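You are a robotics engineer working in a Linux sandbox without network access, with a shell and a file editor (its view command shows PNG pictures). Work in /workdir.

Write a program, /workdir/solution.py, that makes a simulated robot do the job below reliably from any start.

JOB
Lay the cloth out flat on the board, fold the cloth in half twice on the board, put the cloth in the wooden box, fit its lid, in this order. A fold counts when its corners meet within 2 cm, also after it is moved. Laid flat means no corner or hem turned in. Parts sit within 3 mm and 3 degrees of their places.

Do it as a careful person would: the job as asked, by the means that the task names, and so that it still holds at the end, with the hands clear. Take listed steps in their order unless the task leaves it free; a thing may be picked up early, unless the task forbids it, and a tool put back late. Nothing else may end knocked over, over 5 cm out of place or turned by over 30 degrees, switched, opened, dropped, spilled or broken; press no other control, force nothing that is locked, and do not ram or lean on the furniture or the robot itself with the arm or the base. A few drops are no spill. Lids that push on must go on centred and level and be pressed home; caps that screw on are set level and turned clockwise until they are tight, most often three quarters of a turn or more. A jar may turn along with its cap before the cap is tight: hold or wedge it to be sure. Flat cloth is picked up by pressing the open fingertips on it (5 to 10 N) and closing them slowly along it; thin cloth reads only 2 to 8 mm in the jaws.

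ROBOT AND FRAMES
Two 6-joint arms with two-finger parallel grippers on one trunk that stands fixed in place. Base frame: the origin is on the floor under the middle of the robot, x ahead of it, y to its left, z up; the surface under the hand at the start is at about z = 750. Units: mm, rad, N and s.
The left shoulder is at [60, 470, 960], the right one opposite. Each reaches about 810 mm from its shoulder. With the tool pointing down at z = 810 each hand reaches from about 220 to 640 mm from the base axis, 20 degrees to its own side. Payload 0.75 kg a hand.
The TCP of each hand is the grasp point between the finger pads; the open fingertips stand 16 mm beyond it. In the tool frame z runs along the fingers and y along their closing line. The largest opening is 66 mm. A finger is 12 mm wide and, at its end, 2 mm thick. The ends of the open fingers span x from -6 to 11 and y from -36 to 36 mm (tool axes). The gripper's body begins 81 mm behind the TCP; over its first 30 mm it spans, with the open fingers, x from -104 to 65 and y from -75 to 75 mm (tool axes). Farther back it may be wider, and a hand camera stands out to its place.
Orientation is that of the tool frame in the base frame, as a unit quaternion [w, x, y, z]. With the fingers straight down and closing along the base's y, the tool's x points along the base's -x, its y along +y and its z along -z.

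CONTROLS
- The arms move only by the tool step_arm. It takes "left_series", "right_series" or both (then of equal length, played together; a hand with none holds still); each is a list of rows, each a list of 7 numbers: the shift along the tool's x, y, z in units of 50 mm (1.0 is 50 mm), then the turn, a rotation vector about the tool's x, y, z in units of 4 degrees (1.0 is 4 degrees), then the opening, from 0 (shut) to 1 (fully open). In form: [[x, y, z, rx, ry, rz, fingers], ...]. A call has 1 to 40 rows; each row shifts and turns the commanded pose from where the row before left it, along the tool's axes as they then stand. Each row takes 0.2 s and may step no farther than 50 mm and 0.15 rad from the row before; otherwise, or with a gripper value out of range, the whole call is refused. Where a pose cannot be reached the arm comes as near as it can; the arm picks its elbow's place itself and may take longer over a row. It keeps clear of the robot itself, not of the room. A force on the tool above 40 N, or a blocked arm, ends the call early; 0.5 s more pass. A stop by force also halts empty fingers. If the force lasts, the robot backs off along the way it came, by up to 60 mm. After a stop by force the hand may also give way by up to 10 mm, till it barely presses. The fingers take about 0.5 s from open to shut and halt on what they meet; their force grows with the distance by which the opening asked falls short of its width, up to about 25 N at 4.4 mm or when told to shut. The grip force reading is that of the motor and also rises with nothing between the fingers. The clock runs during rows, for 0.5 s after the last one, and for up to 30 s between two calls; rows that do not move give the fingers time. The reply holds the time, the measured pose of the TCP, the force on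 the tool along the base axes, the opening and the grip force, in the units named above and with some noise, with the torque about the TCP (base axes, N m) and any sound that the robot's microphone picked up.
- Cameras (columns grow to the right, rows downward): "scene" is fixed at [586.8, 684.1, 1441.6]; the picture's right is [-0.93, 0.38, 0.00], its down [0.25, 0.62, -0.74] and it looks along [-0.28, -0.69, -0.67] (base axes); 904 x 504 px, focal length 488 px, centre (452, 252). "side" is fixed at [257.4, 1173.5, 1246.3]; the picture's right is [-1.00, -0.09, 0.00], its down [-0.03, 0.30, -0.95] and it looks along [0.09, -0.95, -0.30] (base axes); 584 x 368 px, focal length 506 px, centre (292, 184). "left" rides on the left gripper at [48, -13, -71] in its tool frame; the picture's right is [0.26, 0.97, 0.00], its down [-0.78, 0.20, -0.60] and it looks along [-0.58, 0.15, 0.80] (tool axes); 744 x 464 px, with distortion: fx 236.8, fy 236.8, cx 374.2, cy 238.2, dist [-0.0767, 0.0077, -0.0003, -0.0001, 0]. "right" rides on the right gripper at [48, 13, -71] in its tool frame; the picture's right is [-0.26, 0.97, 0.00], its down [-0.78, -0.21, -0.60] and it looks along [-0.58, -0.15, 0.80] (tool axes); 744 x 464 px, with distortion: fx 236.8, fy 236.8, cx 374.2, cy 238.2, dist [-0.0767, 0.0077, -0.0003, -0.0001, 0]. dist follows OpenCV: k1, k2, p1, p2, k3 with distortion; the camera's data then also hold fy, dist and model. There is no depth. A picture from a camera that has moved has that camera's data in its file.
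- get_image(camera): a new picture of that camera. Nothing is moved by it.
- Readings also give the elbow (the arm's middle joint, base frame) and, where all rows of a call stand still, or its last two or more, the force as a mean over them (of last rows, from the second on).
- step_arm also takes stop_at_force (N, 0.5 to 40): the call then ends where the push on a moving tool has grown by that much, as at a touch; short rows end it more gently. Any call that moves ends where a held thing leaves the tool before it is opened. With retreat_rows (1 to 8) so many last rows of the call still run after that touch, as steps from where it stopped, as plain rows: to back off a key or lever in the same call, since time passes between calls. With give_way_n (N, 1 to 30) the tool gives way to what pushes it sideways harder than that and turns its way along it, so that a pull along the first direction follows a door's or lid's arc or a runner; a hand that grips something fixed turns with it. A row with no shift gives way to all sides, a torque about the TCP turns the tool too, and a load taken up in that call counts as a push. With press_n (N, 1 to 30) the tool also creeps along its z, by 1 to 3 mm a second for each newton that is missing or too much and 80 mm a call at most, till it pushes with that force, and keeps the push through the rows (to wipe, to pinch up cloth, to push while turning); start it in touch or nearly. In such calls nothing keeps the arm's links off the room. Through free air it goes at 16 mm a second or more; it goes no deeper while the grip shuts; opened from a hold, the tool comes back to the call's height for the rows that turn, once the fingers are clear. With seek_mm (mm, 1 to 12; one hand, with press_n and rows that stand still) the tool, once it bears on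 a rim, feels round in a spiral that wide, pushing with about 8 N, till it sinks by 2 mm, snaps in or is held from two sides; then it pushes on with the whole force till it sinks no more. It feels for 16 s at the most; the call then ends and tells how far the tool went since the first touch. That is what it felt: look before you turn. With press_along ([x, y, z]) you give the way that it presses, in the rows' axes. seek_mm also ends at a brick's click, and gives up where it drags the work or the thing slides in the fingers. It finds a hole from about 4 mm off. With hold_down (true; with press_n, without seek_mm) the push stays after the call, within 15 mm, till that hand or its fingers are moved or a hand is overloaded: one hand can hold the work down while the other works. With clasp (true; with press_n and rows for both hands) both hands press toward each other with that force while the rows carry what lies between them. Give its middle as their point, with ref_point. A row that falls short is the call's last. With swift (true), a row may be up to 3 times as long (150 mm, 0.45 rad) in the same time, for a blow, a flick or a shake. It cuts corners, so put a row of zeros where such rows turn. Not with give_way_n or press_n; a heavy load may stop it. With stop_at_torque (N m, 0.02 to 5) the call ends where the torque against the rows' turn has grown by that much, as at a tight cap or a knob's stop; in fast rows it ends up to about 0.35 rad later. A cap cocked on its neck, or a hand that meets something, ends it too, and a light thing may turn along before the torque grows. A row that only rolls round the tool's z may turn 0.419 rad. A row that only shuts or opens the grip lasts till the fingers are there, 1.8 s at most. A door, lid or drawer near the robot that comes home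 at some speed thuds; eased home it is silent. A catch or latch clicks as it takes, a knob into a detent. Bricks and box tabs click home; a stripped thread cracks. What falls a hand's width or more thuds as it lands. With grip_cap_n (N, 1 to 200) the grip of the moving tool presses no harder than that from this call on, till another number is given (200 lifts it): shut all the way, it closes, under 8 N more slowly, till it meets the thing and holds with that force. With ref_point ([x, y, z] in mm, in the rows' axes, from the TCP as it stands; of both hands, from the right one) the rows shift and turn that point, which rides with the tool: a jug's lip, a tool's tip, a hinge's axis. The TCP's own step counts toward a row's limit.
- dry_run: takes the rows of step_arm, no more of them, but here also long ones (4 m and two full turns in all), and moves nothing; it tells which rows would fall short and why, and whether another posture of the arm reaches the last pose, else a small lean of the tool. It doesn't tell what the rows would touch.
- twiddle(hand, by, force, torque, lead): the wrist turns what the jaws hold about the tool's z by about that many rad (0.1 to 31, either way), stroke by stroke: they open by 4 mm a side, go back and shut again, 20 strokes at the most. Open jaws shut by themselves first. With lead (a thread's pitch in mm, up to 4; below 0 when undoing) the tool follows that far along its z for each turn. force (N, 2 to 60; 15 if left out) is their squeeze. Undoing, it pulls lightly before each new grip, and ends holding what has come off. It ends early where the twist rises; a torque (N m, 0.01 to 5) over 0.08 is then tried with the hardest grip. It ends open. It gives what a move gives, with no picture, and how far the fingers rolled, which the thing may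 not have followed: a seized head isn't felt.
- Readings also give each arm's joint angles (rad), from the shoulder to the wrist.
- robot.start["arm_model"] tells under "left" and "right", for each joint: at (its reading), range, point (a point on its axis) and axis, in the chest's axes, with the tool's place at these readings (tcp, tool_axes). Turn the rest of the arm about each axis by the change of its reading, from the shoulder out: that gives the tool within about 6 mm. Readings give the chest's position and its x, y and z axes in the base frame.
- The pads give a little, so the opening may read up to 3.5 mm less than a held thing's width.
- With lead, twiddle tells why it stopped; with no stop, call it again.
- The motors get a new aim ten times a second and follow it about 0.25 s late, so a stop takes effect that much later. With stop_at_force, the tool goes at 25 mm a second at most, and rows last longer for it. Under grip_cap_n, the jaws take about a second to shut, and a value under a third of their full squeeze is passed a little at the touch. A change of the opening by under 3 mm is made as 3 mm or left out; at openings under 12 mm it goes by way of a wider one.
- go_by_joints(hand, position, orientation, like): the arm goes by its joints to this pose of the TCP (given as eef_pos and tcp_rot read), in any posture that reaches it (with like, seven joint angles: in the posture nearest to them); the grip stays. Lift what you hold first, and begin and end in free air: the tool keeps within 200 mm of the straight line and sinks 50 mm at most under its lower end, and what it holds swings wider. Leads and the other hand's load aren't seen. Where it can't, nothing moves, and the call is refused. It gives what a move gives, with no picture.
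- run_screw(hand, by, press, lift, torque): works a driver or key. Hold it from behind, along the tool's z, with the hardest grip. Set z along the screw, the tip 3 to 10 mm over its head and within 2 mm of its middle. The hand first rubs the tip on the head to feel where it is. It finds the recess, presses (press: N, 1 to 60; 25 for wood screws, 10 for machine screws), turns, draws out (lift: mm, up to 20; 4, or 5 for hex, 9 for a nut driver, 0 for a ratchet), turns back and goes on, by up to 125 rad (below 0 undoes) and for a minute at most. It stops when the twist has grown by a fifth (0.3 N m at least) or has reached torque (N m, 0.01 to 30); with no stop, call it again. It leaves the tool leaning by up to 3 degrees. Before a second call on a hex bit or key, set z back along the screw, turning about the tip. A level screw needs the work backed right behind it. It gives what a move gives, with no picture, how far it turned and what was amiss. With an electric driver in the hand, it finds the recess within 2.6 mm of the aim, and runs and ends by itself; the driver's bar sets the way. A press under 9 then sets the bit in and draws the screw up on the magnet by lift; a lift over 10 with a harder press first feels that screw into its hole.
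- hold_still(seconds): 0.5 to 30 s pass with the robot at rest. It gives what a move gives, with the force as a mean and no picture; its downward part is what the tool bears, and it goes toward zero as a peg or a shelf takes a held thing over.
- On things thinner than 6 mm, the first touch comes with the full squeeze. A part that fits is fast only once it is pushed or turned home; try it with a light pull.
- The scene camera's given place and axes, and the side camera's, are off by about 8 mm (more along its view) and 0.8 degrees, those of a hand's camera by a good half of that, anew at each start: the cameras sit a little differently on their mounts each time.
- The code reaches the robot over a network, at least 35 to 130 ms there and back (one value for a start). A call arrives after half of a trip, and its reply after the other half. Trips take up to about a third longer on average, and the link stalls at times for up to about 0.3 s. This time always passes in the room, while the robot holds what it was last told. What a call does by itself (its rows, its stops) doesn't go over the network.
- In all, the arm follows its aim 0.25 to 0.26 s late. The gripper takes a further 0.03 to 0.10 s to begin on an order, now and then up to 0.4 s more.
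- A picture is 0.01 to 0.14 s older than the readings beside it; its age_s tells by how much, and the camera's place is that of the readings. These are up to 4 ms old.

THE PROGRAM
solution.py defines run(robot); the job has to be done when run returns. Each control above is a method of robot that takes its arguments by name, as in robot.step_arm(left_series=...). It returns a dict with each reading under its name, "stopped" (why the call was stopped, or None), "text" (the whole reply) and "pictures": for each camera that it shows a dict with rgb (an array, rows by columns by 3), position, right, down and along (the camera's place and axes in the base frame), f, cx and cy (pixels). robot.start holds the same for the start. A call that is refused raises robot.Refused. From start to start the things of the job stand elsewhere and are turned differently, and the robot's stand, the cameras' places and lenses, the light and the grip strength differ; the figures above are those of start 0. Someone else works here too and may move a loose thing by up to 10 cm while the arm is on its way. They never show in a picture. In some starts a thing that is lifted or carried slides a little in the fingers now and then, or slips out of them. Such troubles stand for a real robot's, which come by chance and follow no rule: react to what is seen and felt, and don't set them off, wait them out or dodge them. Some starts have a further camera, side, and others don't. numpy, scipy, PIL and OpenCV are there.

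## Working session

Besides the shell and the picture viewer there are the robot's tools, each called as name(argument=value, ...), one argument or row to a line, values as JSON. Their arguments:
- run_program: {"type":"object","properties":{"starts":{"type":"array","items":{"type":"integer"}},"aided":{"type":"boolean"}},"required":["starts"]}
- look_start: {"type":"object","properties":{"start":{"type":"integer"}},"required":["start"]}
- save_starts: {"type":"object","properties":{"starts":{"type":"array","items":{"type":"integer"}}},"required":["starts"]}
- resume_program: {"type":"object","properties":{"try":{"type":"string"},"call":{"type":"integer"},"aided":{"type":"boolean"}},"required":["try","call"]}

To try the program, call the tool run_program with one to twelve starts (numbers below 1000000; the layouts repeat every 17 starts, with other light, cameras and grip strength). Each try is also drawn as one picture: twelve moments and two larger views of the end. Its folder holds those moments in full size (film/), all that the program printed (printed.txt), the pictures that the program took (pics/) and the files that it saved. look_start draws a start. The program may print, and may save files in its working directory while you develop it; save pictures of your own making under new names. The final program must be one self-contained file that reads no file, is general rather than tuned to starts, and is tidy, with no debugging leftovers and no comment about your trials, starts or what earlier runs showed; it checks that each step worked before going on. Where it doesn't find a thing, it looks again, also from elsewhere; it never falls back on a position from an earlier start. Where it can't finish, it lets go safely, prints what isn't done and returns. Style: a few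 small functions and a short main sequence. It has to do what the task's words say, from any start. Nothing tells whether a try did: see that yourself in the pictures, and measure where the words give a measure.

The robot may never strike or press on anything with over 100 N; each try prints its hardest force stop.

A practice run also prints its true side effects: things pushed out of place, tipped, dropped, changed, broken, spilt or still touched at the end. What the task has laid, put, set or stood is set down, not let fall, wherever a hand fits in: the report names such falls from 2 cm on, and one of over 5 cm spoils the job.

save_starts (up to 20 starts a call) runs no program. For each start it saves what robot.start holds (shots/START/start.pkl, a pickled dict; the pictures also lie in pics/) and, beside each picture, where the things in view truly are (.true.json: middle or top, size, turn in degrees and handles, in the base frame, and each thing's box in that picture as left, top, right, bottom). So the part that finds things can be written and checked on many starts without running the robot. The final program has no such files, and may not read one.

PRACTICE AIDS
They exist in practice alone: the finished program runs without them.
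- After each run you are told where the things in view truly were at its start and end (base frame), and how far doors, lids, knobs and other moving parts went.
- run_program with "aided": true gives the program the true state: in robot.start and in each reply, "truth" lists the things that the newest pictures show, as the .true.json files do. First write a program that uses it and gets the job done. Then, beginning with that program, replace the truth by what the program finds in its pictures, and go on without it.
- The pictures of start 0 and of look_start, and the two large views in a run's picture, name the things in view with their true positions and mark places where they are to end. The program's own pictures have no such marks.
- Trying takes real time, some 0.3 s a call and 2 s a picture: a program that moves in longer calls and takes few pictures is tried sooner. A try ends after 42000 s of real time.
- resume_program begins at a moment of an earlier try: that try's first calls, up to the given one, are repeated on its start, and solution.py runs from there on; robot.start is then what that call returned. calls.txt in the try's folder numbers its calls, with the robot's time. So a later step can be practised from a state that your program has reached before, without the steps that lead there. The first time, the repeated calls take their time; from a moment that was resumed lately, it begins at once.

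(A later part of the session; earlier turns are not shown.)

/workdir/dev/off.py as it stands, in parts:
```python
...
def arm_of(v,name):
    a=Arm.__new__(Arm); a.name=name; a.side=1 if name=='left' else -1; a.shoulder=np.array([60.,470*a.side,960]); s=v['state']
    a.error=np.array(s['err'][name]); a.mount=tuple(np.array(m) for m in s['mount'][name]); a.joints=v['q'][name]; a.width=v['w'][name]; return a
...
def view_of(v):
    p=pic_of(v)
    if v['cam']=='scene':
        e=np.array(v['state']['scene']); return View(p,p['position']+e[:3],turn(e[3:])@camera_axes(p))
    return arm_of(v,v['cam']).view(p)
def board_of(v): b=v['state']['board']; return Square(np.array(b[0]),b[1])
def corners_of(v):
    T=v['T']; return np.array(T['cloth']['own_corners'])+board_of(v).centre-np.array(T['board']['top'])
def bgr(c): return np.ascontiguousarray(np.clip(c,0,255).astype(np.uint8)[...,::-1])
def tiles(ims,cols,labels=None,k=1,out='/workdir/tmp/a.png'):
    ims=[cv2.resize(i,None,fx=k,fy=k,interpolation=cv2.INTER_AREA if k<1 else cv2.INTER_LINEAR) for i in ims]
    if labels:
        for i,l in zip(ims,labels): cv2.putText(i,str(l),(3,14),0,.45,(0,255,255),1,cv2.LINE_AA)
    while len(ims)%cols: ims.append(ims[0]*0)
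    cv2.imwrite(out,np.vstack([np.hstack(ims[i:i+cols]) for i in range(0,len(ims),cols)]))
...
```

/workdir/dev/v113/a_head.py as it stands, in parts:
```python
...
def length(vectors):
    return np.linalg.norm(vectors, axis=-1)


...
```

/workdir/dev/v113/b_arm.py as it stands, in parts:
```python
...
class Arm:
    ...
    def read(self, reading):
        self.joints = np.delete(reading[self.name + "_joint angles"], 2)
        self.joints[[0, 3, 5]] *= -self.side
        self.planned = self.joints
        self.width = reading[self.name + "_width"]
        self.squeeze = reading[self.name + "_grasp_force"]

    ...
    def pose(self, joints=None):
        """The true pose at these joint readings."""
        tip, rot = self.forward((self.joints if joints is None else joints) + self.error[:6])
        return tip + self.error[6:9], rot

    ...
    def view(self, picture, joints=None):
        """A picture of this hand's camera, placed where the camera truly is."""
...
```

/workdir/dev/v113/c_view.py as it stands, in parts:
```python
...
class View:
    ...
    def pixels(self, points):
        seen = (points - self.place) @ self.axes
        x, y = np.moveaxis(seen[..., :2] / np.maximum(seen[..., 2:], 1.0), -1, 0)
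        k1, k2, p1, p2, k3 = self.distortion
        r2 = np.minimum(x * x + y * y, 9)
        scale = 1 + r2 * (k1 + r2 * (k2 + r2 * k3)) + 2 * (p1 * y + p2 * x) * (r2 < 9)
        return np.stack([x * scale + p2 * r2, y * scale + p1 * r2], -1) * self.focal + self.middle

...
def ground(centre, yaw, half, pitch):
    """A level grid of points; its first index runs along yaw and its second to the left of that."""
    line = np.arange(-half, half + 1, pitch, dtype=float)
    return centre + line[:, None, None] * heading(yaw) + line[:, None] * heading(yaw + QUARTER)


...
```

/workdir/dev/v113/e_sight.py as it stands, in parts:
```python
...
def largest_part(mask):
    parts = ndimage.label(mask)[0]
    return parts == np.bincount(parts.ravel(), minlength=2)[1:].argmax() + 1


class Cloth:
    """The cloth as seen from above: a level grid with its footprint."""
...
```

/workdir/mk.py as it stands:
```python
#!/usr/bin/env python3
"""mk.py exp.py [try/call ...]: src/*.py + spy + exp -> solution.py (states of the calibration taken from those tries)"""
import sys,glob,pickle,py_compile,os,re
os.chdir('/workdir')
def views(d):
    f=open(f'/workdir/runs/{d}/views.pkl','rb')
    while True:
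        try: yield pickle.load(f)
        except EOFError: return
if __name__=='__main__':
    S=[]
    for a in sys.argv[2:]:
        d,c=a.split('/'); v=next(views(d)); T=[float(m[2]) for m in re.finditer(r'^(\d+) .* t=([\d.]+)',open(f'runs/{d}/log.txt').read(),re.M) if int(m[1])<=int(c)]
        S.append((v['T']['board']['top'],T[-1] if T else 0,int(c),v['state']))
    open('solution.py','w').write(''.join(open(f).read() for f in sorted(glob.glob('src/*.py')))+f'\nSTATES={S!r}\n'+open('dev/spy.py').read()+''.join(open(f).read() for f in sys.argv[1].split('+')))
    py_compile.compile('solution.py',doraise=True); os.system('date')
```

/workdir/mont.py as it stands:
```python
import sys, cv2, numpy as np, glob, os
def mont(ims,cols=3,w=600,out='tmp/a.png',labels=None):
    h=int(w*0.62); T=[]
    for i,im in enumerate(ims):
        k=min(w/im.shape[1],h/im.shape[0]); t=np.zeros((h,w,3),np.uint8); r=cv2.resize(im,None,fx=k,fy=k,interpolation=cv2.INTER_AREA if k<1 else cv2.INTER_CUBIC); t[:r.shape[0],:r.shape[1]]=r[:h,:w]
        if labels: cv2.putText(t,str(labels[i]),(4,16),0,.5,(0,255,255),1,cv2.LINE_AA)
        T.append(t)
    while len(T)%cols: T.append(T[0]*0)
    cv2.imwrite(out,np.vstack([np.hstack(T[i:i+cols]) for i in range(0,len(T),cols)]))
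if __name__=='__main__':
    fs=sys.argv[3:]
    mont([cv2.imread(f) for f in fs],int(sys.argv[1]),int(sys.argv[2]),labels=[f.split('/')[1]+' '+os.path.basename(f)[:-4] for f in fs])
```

View /workdir/tmp/a.png

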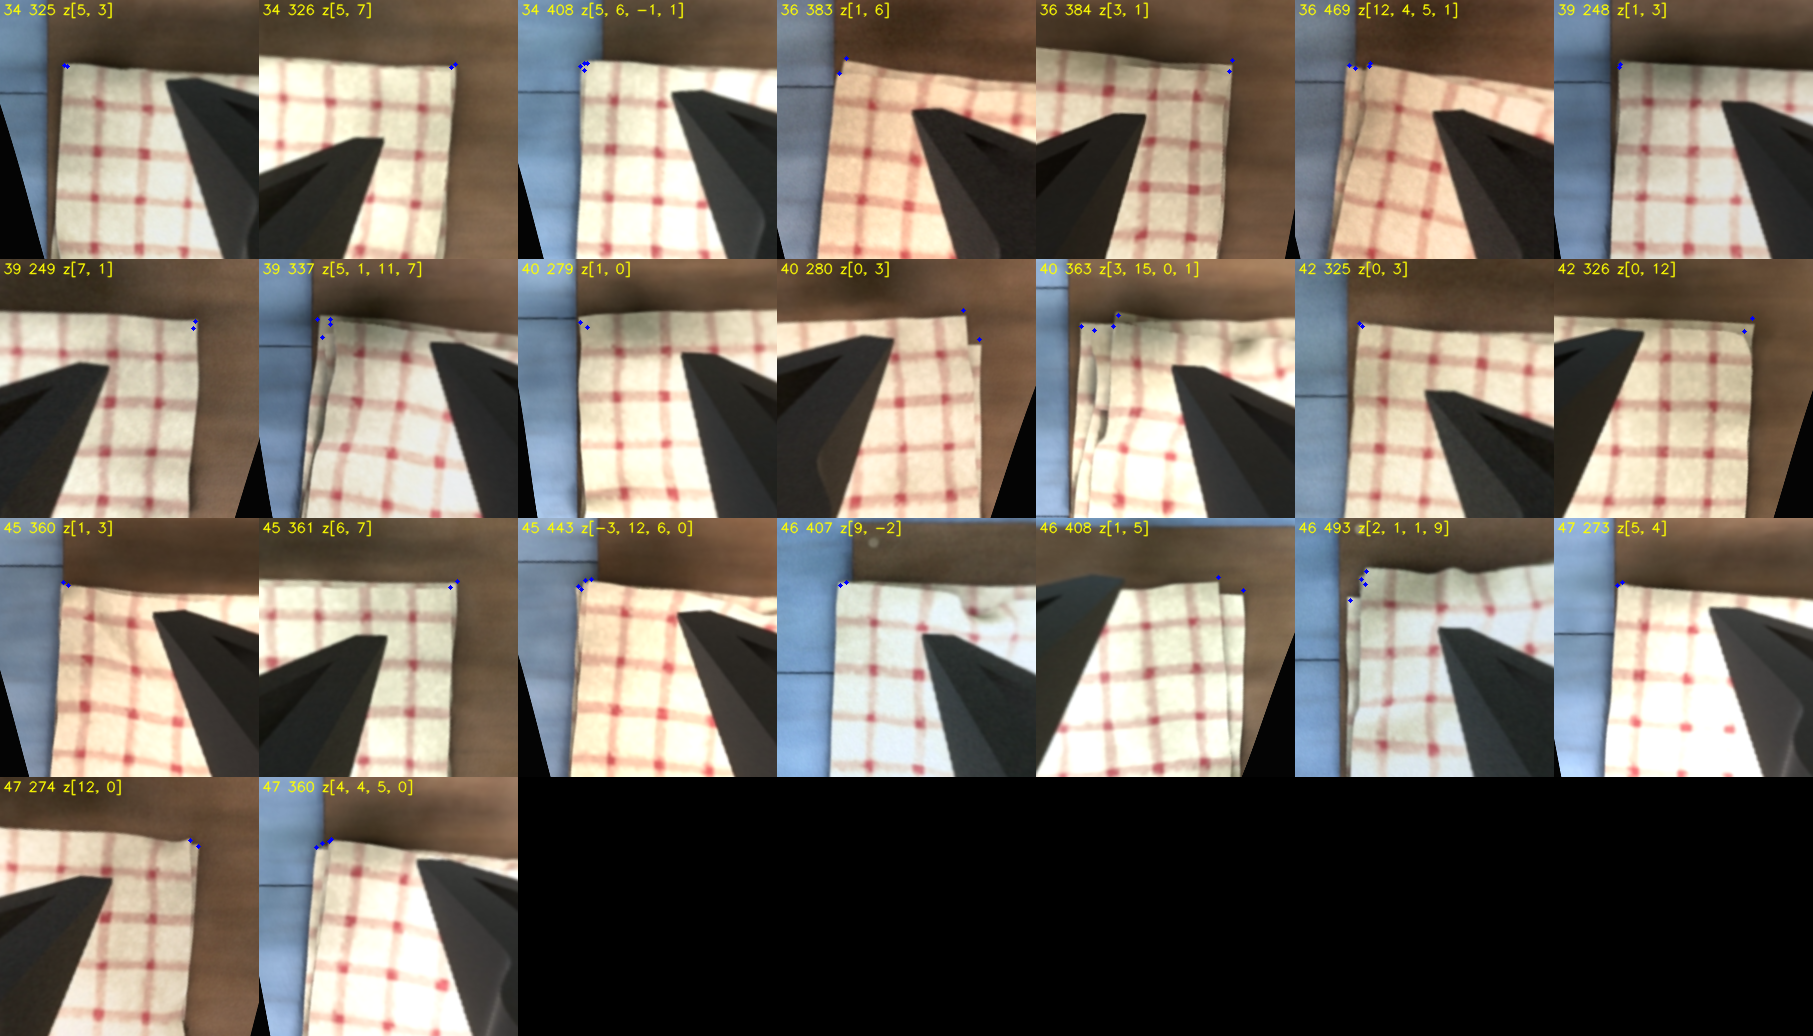

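```bash
cd /workdir && cat tmp/h1.py tmp/h2.py | head -50; grep -H "held" runs/116_start*/printed.txt | sed -E 's/runs.116_start//; s/.printed.txt//; s/ t=[0-9.]+ real=[0-9]+//; s/\]\] \[\[.*/]]/' | grep -v '\], \[' | paste - - 
```

```text
"""h1.py RUNS: collect held-corner samples with the effective (aside, ahead) from the landing -> tmp/held.pkl"""
exec(open('/workdir/dev/off.py').read())
import re,os
S=pickle.load(open('tmp/held.pkl','rb')) if os.path.exists('tmp/held.pkl') else {}
for run in sys.argv[1].split(','):
 for d in sorted(glob.glob(f'runs/{run}_*')):
  txt=open(d+'/printed.txt').read(); H={int(m[1]):(int(m[2]),min(int(m[3])-5,-7)) for m in re.finditer(r'#(\d+) .* held (-?\d+) (-?\d+)',txt)}
  if not H: continue
  V=[v for v in mk.views(d[5:]) if v['n'] in H or 'check_fold' in v['where']]
  for i,v in enumerate(V):
    if v['n'] not in H: continue
    u=next((u for u in V[i:] if 'check_fold' in u['where']),None)
    if not u or u['n']-v['n']>60: continue
    arm=arm_of(v,'left' if v['cam']=='right' else 'right'); c=corners_of(v); tip,rot=arm.pose(); m=length(c-tip)<120; e=corners_of(u); B=board_of(v)
    lo=~m&(length(e-e[m].mean(0))<120); off=within(B,e[m].mean(0))-within(B,e[lo].mean(0)); off[1]*=arm.side
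    S[d[5:],v['n']]=dict(v=v,kind=arm.name[0]+str(m.sum()),used=H[v['n']],off=off,true=((c[m]-tip)@rot).mean(0))
pickle.dump(S,open('tmp/held.pkl','wb'))
exec(open('/workdir/dev/off.py').read())
S=pickle.load(open('tmp/held.pkl','rb'))
def feats(v):
    arm=arm_of(v,'left' if v['cam']=='right' else 'right'); view=view_of(v); tip,rot=arm.pose()
    plane = ground(np.zeros(3), 0, 70, 1)[..., (1, 2, 0)]
    colours = view.colours(view.pixels(tip + plane @ rot.T)); red = colours[..., 0]
    pale = Cloth.pale(view, colours, board_of(v)) & (red > .55 * np.median(red[80:110, 50:90]))
    pale = largest_part(ndimage.binary_fill_holes(ndimage.binary_opening(pale, np.ones((3, 3)))))
    finger = plane[ndimage.binary_closing(pale, np.ones((1, 31))) & ~pale & (length(plane - 4 * X) < 16)]
    end = finger[finger[:, 2] > finger[:, 2].max() - 4].mean(0) - 4 * X if len(finger) > 15 else np.zeros(3)
    c = plane[pale] - end; k=c[(c @ (X - 1.3 * UP)).argmax()]; top=c[c[:,0]>-24,2].min()
    return k[0],c[c[:,2]<12,0].max(),c[c[:,2]<max(top+8,0),0].max(),end[0],k[2],top,end[2]
for kind in ('l1','r1','l2'):
    R=[]
    for k,s in S.items():
        if s['kind']!=kind: continue
        eff=s['used'][0]+s['off'][0],s['used'][1]-s['off'][1]; f=feats(s['v']); R.append([*eff,*f,*s['off'][:2]])
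        if kind!='l1': print(kind,k[0][:3],k[0][9:],'off',s['off'][:2].round().astype(int),'eff',np.round(eff).astype(int),'true',s['true'].astype(int),'f',np.round(f).astype(int))
    R=np.array(R); mad=lambda x:(round(np.median(x),1),round(np.mean(abs(x-np.median(x))),1))
    print(kind,'OFF',mad(R[:,9]),mad(R[:,10]),'const',mad(R[:,0]),mad(R[:,1]))
    print('  aside',[mad(R[:,0]-R[:,j]-w*R[:,5]) for j in (2,3,4) for w in (0,1)],'\n  ahead',[mad(R[:,1]-R[:,j]-w*R[:,8]) for j in (6,7) for w in (0,1)])
34:#306 held 14 -3 [[11, -6, -6]]	34:#307 held 32 -28 [[24, 4, -32]]
36:#364 held 21 -2 [[17, 0, -3]]	36:#365 held 36 -40 [[24, 0, -38]]
39:#229 held 20 -8 [[20, -1, -11]]	39:#230 held 31 -29 [[29, -9, -36]]
40:#260 held 23 -2 [[24, -2, -4]]	40:#261 held 0 -12 [[13, 9, 25]]
42:#306 held 24 -14 [[21, -1, -10]]	42:#307 held 40 -23 [[32, -9, -23]]
45:#341 held 27 -15 [[20, -13, -10]]	45:#342 held 34 -29 [[28, 4, -24]]
46:#388 held 32 -2 [[28, 0, -11]]	46:#389 held 22 -56 [[11, 3, -40]]
47:#253 held 17 -2 [[18, 0, -6]]	47:#254 held 30 -33 [[27, 9, -27]]
```

```bash
cd /workdir && cat tmp/e5.py; python tmp/e5.py 116 all first_fold left
```

```text
"""e5.py RUN starts fold cam: rectified held-corner pictures (cam looks at the other hand)"""
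exec(open('/workdir/dev/off.py').read())
class R: pass
ims=[];L=[]
for run in sys.argv[1].split(','):
 for d in sorted(glob.glob(f'runs/{run}_*')):
  s=d.split('start')[1]
  if sys.argv[2]!='all' and s not in sys.argv[2].split(','): continue
  for cam in sys.argv[4].split(','):
    for v in [v for v in mk.views(d[5:]) if v['where'].endswith(sys.argv[3]+'/look') and v['cam']==cam]:
        arm=arm_of(v,'left' if cam=='right' else 'right'); W=view_of(v); tip,rot=arm.pose(); rig=R(); rig.board=board_of(v); rig.robot=R()
        c=corners_of(v); T=(c[length(c-tip)<120]-tip)@rot; rig.robot.in_hand=lambda a:T.round().tolist(); SAY=lambda *a:print(s,cam,*a)
        try: a,b=held_corner(rig,arm,W)
        except Trouble as t: print(t); a=b=0
        im=cv2.resize(bgr(W.colours(W.pixels(tip+ground(np.zeros(3),0,70,1)[...,(1,2,0)]@rot.T))),None,fx=1.7,fy=1.7)
        f=lambda x,z:(int((x+70)*1.7),int((z+70)*1.7))
        for t in T: cv2.circle(im,f(t[0],t[2]),2,(255,0,0),-1)
        cv2.circle(im,f(a,b),4,(0,255,0),1); cv2.circle(im,f(0,0),2,(0,0,255),-1)
        ims.append(im); L.append(f"{s} {cam} #{v['n']}")
tiles(ims,6,L,1)
34 left held 32 -28 [[24.0, 4.0, -32.0]]
36 left held 36 -40 [[24.0, -1.0, -38.0]]
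39 left held 31 -29 [[29.0, -10.0, -36.0]]
40 left held 0 -12 [[14.0, 9.0, 25.0]]
42 left held 40 -23 [[32.0, -9.0, -23.0]]
45 left held 34 -29 [[28.0, 5.0, -25.0]]
46 left held 19 -44 [[12.0, 4.0, -40.0]]
47 left held 30 -33 [[28.0, 9.0, -28.0]]
```

View /workdir/tmp/a.png

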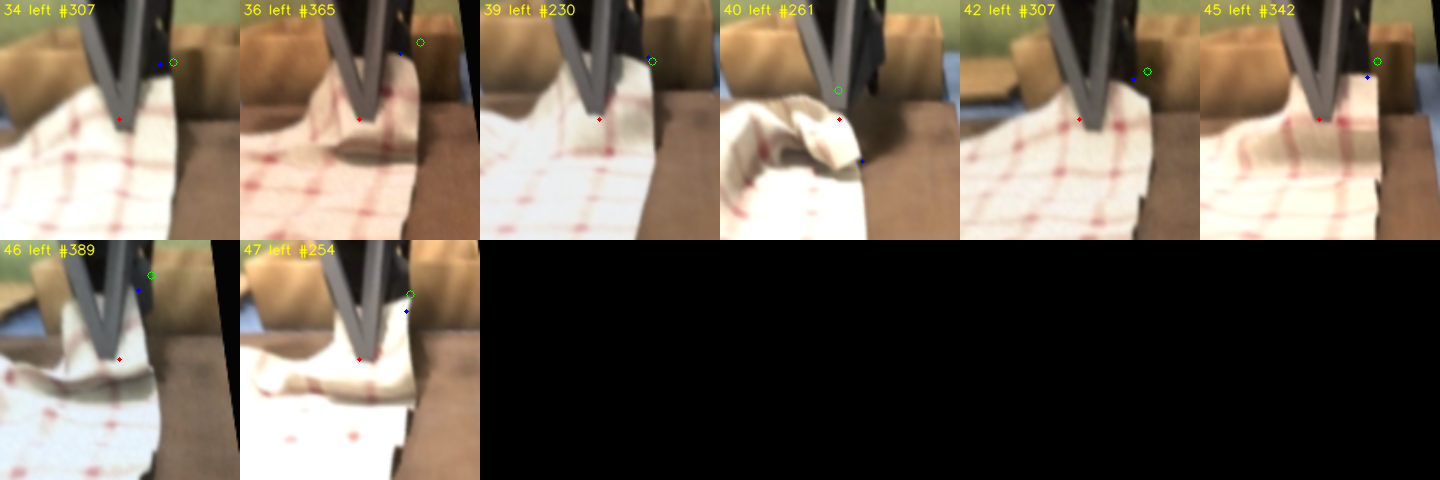

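```bash
cd /workdir && ls runs/116_start46/pics | wc -l; ls runs/116_start46/pics | sed -n '1,6p;$p'; grep -c " pic " runs/116_start46/log.txt; du -sh runs; df -h . | tail -1; nproc
```

```text
282
000_left.json
000_left.png
000_right.json
000_right.png
000_scene.json
000_scene.png
615_right.png
137
12G	runs
/dev/vda        252G   14G   68G  17% /
2
```

```bash
cd /workdir && python - <<'E'
s=open('dev/off.py').read()
s+='''
def raw_views(d,want=lambda v:True):
    """like mk.views, with the exact pictures"""
    import re
    N=[int(m[1]) for m in re.finditer(r'^(\\d+) pic ',open(f'/workdir/runs/{d}/log.txt').read(),re.M)]
    F=sorted(glob.glob(f'/workdir/runs/{d}/pics/*.png'),key=lambda f:int(f.split('/')[-1].split('_')[0]))[-len(N):]; F=dict(zip(N,F))
    for v in mk.views(d):
        if want(v):
            if F.get(v['n'],'').endswith(v['cam']+'.png'): v['pic']['rgb']=cv2.imencode('.png',cv2.imread(F[v['n']])[...,::-1])[1]
            v['d']=d; yield v
def all_views(runs,want):
    for d in sorted(glob.glob(f'/workdir/runs/{runs}_start*')): yield from raw_views(d.split('/')[-1],want)
'''
open('dev/off.py','w').write(s)
E
cat > tmp/k7.py <<'E'
exec(open('/workdir/dev/off.py').read())
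V=list(all_views('11[0-9]',lambda v:any(k in v['where'] for k in ('overhang','close_ups','settle','_fold/look')) and 'check_fold/find' not in v['where']))
pickle.dump(V,open('tmp/set.pkl','wb')); print(len(V))
E
python tmp/k7.py; cat > tmp/k8.py <<'E'
exec(open('/workdir/dev/off.py').read())
V=[v for v in pickle.load(open('tmp/set.pkl','rb')) if v['where'].endswith('_fold/look')]
def est(v,thr,op):
    arm=arm_of(v,'left' if v['cam']=='right' else 'right'); view=view_of(v); tip,rot=arm.pose()
    plane = ground(np.zeros(3), 0, 70, 1)[..., (1, 2, 0)]
    colours = view.colours(view.pixels(tip + plane @ rot.T)); red = colours[..., 0]
    pale = Cloth.pale(view, colours, board_of(v)) & (red > thr * np.median(red[80:110, 50:90]))
    pale = largest_part(ndimage.binary_fill_holes(ndimage.binary_opening(pale, np.ones(op))))
    cells, hidden = plane[pale], ndimage.binary_closing(pale, np.ones((1, 31))) & ~pale
    hem, finger = cells[cells[:, 0] > -24, 2].min(), plane[hidden & (length(plane - 4 * X) < 16), 2]
    bite = max(np.clip(finger.max() - 2, -6, 6) - hem, 4) if len(finger) > 15 else max(-hem, 4)
    aside = cells[cells[:, 2] < max(hem + 8, 0), 0].max() + bite / 5 - 6
    c=corners_of(v); im=bgr(colours); im[pale&~ndimage.binary_erosion(pale)]=(0,255,0)
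    return (round(aside),round(bite)),((c[length(c-tip)<120]-tip)@rot).astype(int).tolist(),im
ims=[];L=[]
for v in V:
    R=[est(v,*a) for a in ((.55,(3,3)),(.55,(5,5)),(.65,(3,3)),(.65,(5,5)))]
    if np.ptp([r[0] for r in R],axis=0).max()>3: print(v['d'],v['n'],v['cam'],[r[0] for r in R],R[0][1]); ims+=[R[0][2],R[3][2]]; L+=[v['d'][-2:]+' '+str(v['n'])]*2
print(len(V)); tiles(ims,8,L,1.5)
E
python tmp/k8.py
```

```text
323
110_start5 176 left [(39, 36), (39, 35), (38, 31), (38, 28)] [[36, -18, -39]]
110_start5 240 right [(16, 26), (17, 30), (15, 27), (16, 29)] [[5, -1, -30], [4, -3, -30]]
110_start6 230 left [(13, 19), (13, 18), (13, 26), (12, 18)] [[22, -20, 1]]
110_start6 310 right [(15, 21), (15, 20), (14, 20), (-5, 19)] [[12, -5, -21], [1, -4, -17]]
111_start5 158 left [(40, 49), (40, 48), (39, 46), (39, 43)] [[24, 1, -48]]
113_start19 343 left [(39, 44), (39, 44), (39, 44), (38, 39)] [[24, 4, -44]]
113_start23 431 right [(35, 14), (36, 22), (35, 21), (34, 21)] [[32, -8, -18], [26, -16, -4]]
113_start29 225 left [(14, 29), (-5, 4), (14, 29), (-5, 4)] [[15, -2, -30]]
113_start29 280 right [(33, 16), (31, 16), (29, 16), (28, 12)] [[11, -3, -10], [10, -1, -19]]
113_start32 285 left [(18, 30), (18, 30), (18, 30), (17, 26)] [[11, 1, -31]]
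116_start45 342 left [(34, 31), (-5, 27), (34, 31), (-5, 27)] [[28, 4, -24]]
116_start46 389 left [(22, 58), (19, 43), (19, 45), (18, 42)] [[11, 3, -40]]
73
```

View /workdir/tmp/a.png

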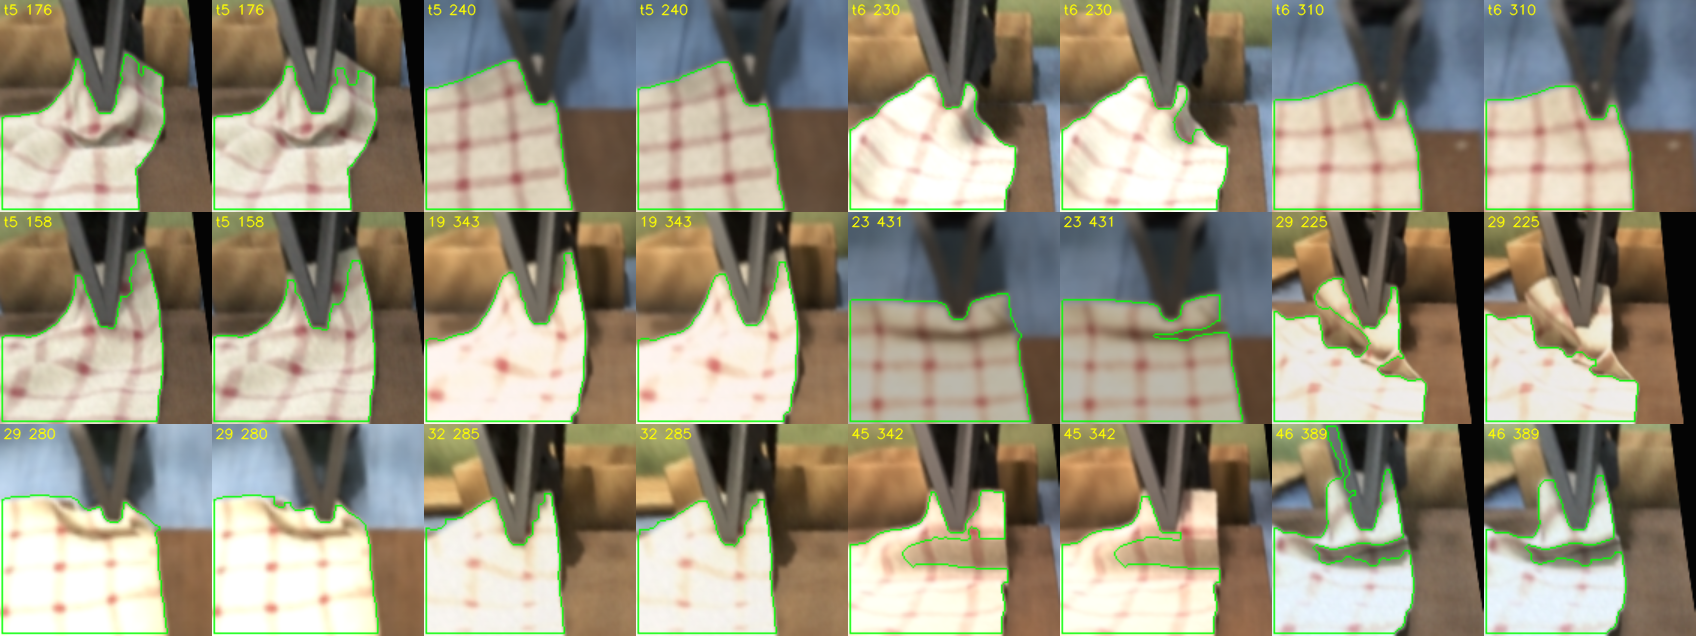

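```bash
cd /workdir && wc -l src/*.py && cat mk.py && cat dev/p.py && cat dev/e20.py && cat src/a_head.py src/b_arm.py
```

```text
   87 src/a_head.py
  130 src/b_arm.py
  131 src/c_view.py
  151 src/d_rig.py
  136 src/e_sight.py
  451 src/f_cloth.py
  199 src/g_fold.py
  160 src/h_box.py
   56 src/i_main.py
 1501 total
#!/usr/bin/env python3
"""mk.py exp.py [try/call ...]: src/*.py + spy + exp -> solution.py (states of the calibration taken from those tries)"""
import sys,glob,pickle,py_compile,os,re
os.chdir('/workdir')
def views(d):
    f=open(f'/workdir/runs/{d}/views.pkl','rb')
    while True:
        try: yield pickle.load(f)
        except EOFError: return
if __name__=='__main__':
    S=[]
    for a in sys.argv[2:]:
        d,c=a.split('/'); v=next(views(d)); T=[float(m[2]) for m in re.finditer(r'^(\d+) .* t=([\d.]+)',open(f'runs/{d}/log.txt').read(),re.M) if int(m[1])<=int(c)]
        S.append((v['T']['board']['top'],T[-1] if T else 0,int(c),v['state']))
    open('solution.py','w').write(''.join(open(f).read() for f in sorted(glob.glob('src/*.py')))+f'\nSTATES={S!r}\n'+open('dev/spy.py').read()+''.join(open(f).read() for f in sys.argv[1].split('+')))
    py_compile.compile('solution.py',doraise=True); os.system('date')
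P={'rounds':18,'tries':1,'until':650,'depth':27,'deep':26,'ymin':-36,'broad':.235,'xp':410,'far':(94,90,85),'ins':(33,30)}
P.update(tilt=20,lay=((-4,103,53,45,115),(26,66,70,57,142),(37,52,80,58,152),(35,30,80,44,158)))
P.update(rim=96)
def run(robot):
    spy=Spy(robot); rig=attach(spy,Rig(spy))
    try: main(rig)
    except Exception: import traceback; spy.say(traceback.format_exc()[-700:])
    print(' '*3000)
"""Spread a cloth on the board, fold it twice, put it in the wooden box and fit the lid.

Lengths are in mm and angles in rad, in the base frame. A hand's pose is the point between
its fingertips and the tool's rotation matrix.
"""
from collections import namedtuple
from contextlib import contextmanager, suppress
from itertools import combinations, permutations, product, zip_longest

import cv2
import numpy as np
from scipy import ndimage
from scipy.optimize import least_squares
from scipy.spatial.transform import Rotation
from scipy.special import expit

BOARD, BOARD_HEIGHT = 420.0, 6.0
CLOTH, NEARLY_OPEN = 315.0, .78
BOX, BOX_HEIGHT, BOX_DEPTH = 216.0, 45.0, 39.0
LID_HEIGHT, LID_PLATE, KNOB = 14.0, 7.0, 28.0
UPPER_ARM, FOREARM, HAND, FINGER = np.array([59.55, 0.0, 300.0]), 300.0, 215.7, 16.0
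X, Y, UP = np.eye(3)
DEG, QUARTER = np.pi / 180, np.pi / 2

Square = namedtuple("Square", "centre yaw")
Corner = namedtuple("Corner", "place inward merit broad", defaults=(True,))
Step = namedtuple("Step", "tip rot opening", defaults=(None, None, None))


class Trouble(Exception):
    """A step could not be done as planned."""


# ---------------------------------------------------------------- geometry

def turn(vector):
    return cv2.Rodrigues(np.asarray(vector, float))[0]


def turn_between(first, second):
    return Rotation.from_matrix(first.T @ second).as_rotvec()


def length(vectors):
    return np.linalg.norm(vectors, axis=-1)


def mix(first, second, share):
    return first + (second - first) * share


def heading(angle):
    return np.array([np.cos(angle), np.sin(angle), 0.0])


def bearing(vector):
    return np.arctan2(vector[1], vector[0])


def wrap(angle, period=2 * np.pi):
    return (angle + period / 2) % period - period / 2


def place_on(square, ahead, left, up=0.0):
    """A point given from the middle of a square, along its sides."""
    return square.centre + turn(UP * square.yaw) @ np.array([ahead, left, up], float)


def within(square, points):
    """Points as seen from the middle of a square: ahead, left and up."""
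    return (points - square.centre) @ turn(UP * square.yaw)


def off_centre(square, points):
    """How far points lie from the middle of a square, along whichever of its sides that is farther."""
    return abs(within(square, points))[..., :2].max(-1)


def shifted(steps, shift):
    return {arm: Step(step.tip + shift, step.rot) for arm, step in steps.items()}


def pointing(yaw, lean=0.0):
    """Fingers down with the camera facing yaw, and the fingertips leant that way."""
    return turn(UP * yaw) @ turn(-Y * lean) @ np.diag([-1.0, 1.0, -1.0])


# ---------------------------------------------------------------- arms

class Arm:
    """Kinematics of one arm, with the errors of its joints, its foot and its camera."""

    SPREAD = np.r_[np.array([1, .5, .5, 3, 3, 4]) * DEG, 6, 4, 3, 6, 6, 6, [.5 * DEG] * 3, .01, 2, 2]
    BODY = np.array([(x, y * side, z) for side in (1, -1) for x, y, z in (
        (0, 40, 0), (0, 68, -80), (-30, 76, -97), (30, 76, -97), (-104, 25, -100), (68, 25, -90))])

    def __init__(self, name, reading):
        self.name, self.side = name, 1 if name == "left" else -1
        self.shoulder = np.array([60.0, 470.0 * self.side, 960.0])
        self.error = np.zeros(len(self.SPREAD))
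        self.read(reading)
        self.aim, self.opening = None, 1.0
        self.goal = Step(*self.pose())
        picture = reading["pictures"][name]
        self.mount = (self.goal.rot.T @ (picture["position"] - self.goal.tip),
                      self.goal.rot.T @ camera_axes(picture))

    def read(self, reading):
        self.joints = np.delete(reading[self.name + "_joint angles"], 2)
        self.joints[[0, 3, 5]] *= -self.side
        self.planned = self.joints
        self.width = reading[self.name + "_width"]
        self.squeeze = reading[self.name + "_grasp_force"]

    @property
    def holding(self):
        return self.opening == 0 and self.width > .7

    def forward(self, q):
        upper = turn(UP * q[0]) @ turn(Y * q[1])
        fore = upper @ turn(Y * (q[2] - QUARTER))
        rot = fore @ turn(X * q[3]) @ turn(Y * q[4]) @ turn(X * q[5]) @ turn(Y * QUARTER)
        return self.shoulder + upper @ UPPER_ARM + fore[:, 0] * FOREARM + rot[:, 2] * HAND, rot

    def pose(self, joints=None):
        """The true pose at these joint readings."""
        tip, rot = self.forward((self.joints if joints is None else joints) + self.error[:6])
        return tip + self.error[6:9], rot

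    def solve(self, tip, rot):
        """The joint readings at a true pose; NaN where it is too far."""
        wrist = tip - self.error[6:9] - rot[:, 2] * HAND - self.shoulder
        out, far, upper = length(wrist[:2]), length(wrist), length(UPPER_ARM)
        if far > upper + FOREARM:
            return np.full(6, np.nan)
        lean = np.arctan2(out, wrist[2])
        lean -= np.arccos((upper ** 2 + far ** 2 - FOREARM ** 2) / (2 * upper * far))
        dip = np.arctan2(upper * np.cos(lean) - wrist[2], out - upper * np.sin(lean))
        lean -= np.arctan2(UPPER_ARM[0], UPPER_ARM[2])
        m = (turn(UP * bearing(wrist)) @ turn(Y * dip)).T @ rot @ turn(-Y * QUARTER)
        return np.array([bearing(wrist), lean, dip - lean + QUARTER, np.arctan2(m[1, 0], -m[2, 0]),
                         np.arccos(m[0, 0]), np.arctan2(m[0, 1], m[0, 2])]) - self.error[:6]

    def reaches(self, tip, rot):
        """Whether the joints allow a pose and the hand keeps off the robot's base plate."""
        q = self.solve(tip, rot)
        body = tip + self.BODY @ rot.T
        over_plate = (body[:, 0] < 178) & (abs(body[:, 1]) < 660) & (body[:, 2] < 852)
        return bool(-.65 < q[1] < 1.19 and .55 < q[2] < 2.9 and abs(q[3]) < 2.9 and .25 < q[4] < 2.12
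                    and abs(q[5]) < 2.95 and not over_plate.any())

    def step_to(self, tip, rot, opening=None, back=0.0):
        """A step to this pose, or back from it along the fingers, which lean as far as the arm's reach asks."""
        axis = heading(bearing(tip - self.shoulder) - QUARTER)
        for angle in sorted(np.arange(-30, 76, 3) * DEG, key=abs):
            leant = turn(axis * angle) @ rot
            if self.reaches(tip - leant[:, 2] * back, leant):
                return Step(tip - leant[:, 2] * back, leant, opening)
        raise Trouble(f"the {self.name} hand does not reach {np.round(tip)}")

    def level_step(self, tip, yaw, opening, slack=0, least=0):
        """A step to tip with both fingertips level, facing within slack degrees of yaw; or None."""
        leans = range(least or -36, 46, 3)
        for lean, off in sorted(product(leans, range(-slack, slack + 1, 10)),
                                key=lambda choice: abs(choice[0] - 5) + abs(choice[1])):
            rot = pointing(yaw + off * DEG, lean * DEG)
            if all(self.reaches(tip + UP * up, rot) for up in (-8, 60)):
                return Step(tip, rot, opening)
        return None

    @staticmethod
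    def lag(joints, motion):
        """How far friction and weight keep the joints behind their aim in a motion."""
        forward = np.array([.15, -.1 - .5 * joints[1], .13, .2, .13, .2])
        backward = -np.array([.15, 1.34 + 1.3 * joints[1], .9, .2, .35, .2])
        return mix(backward, forward, np.clip(.5 + motion / (.3 * DEG), 0, 1)) * DEG

    def rows(self, aims):
        """The rows of step_arm that lead through these joint angles."""
        poses = [self.forward(aim) for aim in aims]
        return np.array([[*(b - a - (b_rot - a_rot)[:, 2] * FINGER) @ a_rot / 50,
                          *turn_between(a_rot, b_rot) / (4 * DEG), self.opening]
                         for (a, a_rot), (b, b_rot) in zip(poses, poses[1:])])

    def rows_needed(self, step, speed):
        if step.tip is None:
            return 1
        rows = self.rows(np.linspace(self.planned, self.solve(step.tip, step.rot), 7))
        return int(6 * max(length(rows[:, :3]).max() * 250 / speed, length(rows[:, 3:6]).max() / 1.9) + 1.6)

    def rows_to(self, step, count):
        """Make a step the new goal. Gives its rows, which take up the lag as early as they can."""
        opening, aims = self.opening, [self.aim] * (count + 1)
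        self.opening = opening if step.opening is None else step.opening
        if step.tip is not None:
            start, self.planned, self.goal = self.planned, self.solve(step.tip, step.rot), step
            lags = self.aim - start, self.lag(self.planned, self.planned - start)
            for ramp in range(1, count + 1):
                aims = np.linspace(start, self.planned, count + 1)
                aims += mix(*lags, np.minimum(np.arange(count + 1) / ramp, 1)[:, None])
                if (length(self.rows(aims)[:, :6].reshape(-1, 2, 3)) < (1, 2.14)).all():
                    break
        self.aim, rows = aims[-1], self.rows(aims)
        rows[:, 6] = np.linspace(opening, self.opening, count + 1)[1:]
        return rows.tolist()

    def view(self, picture, joints=None):
        """A picture of this hand's camera, placed where the camera truly is."""
        tip, rot = self.pose(joints)
        place, axes = self.mount
        place = place + self.error[9:12]
        edges = [np.cross(Y, 12 * X - place)]
        edges += [np.cross([24, 0, 60], [8, 29 * side, 0] - place) * side for side in (1, -1)]
        return View(picture, tip + rot @ place, rot @ turn(self.error[12:15]) @ axes, self.error[15:],
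                    rot @ np.transpose(edges))
```

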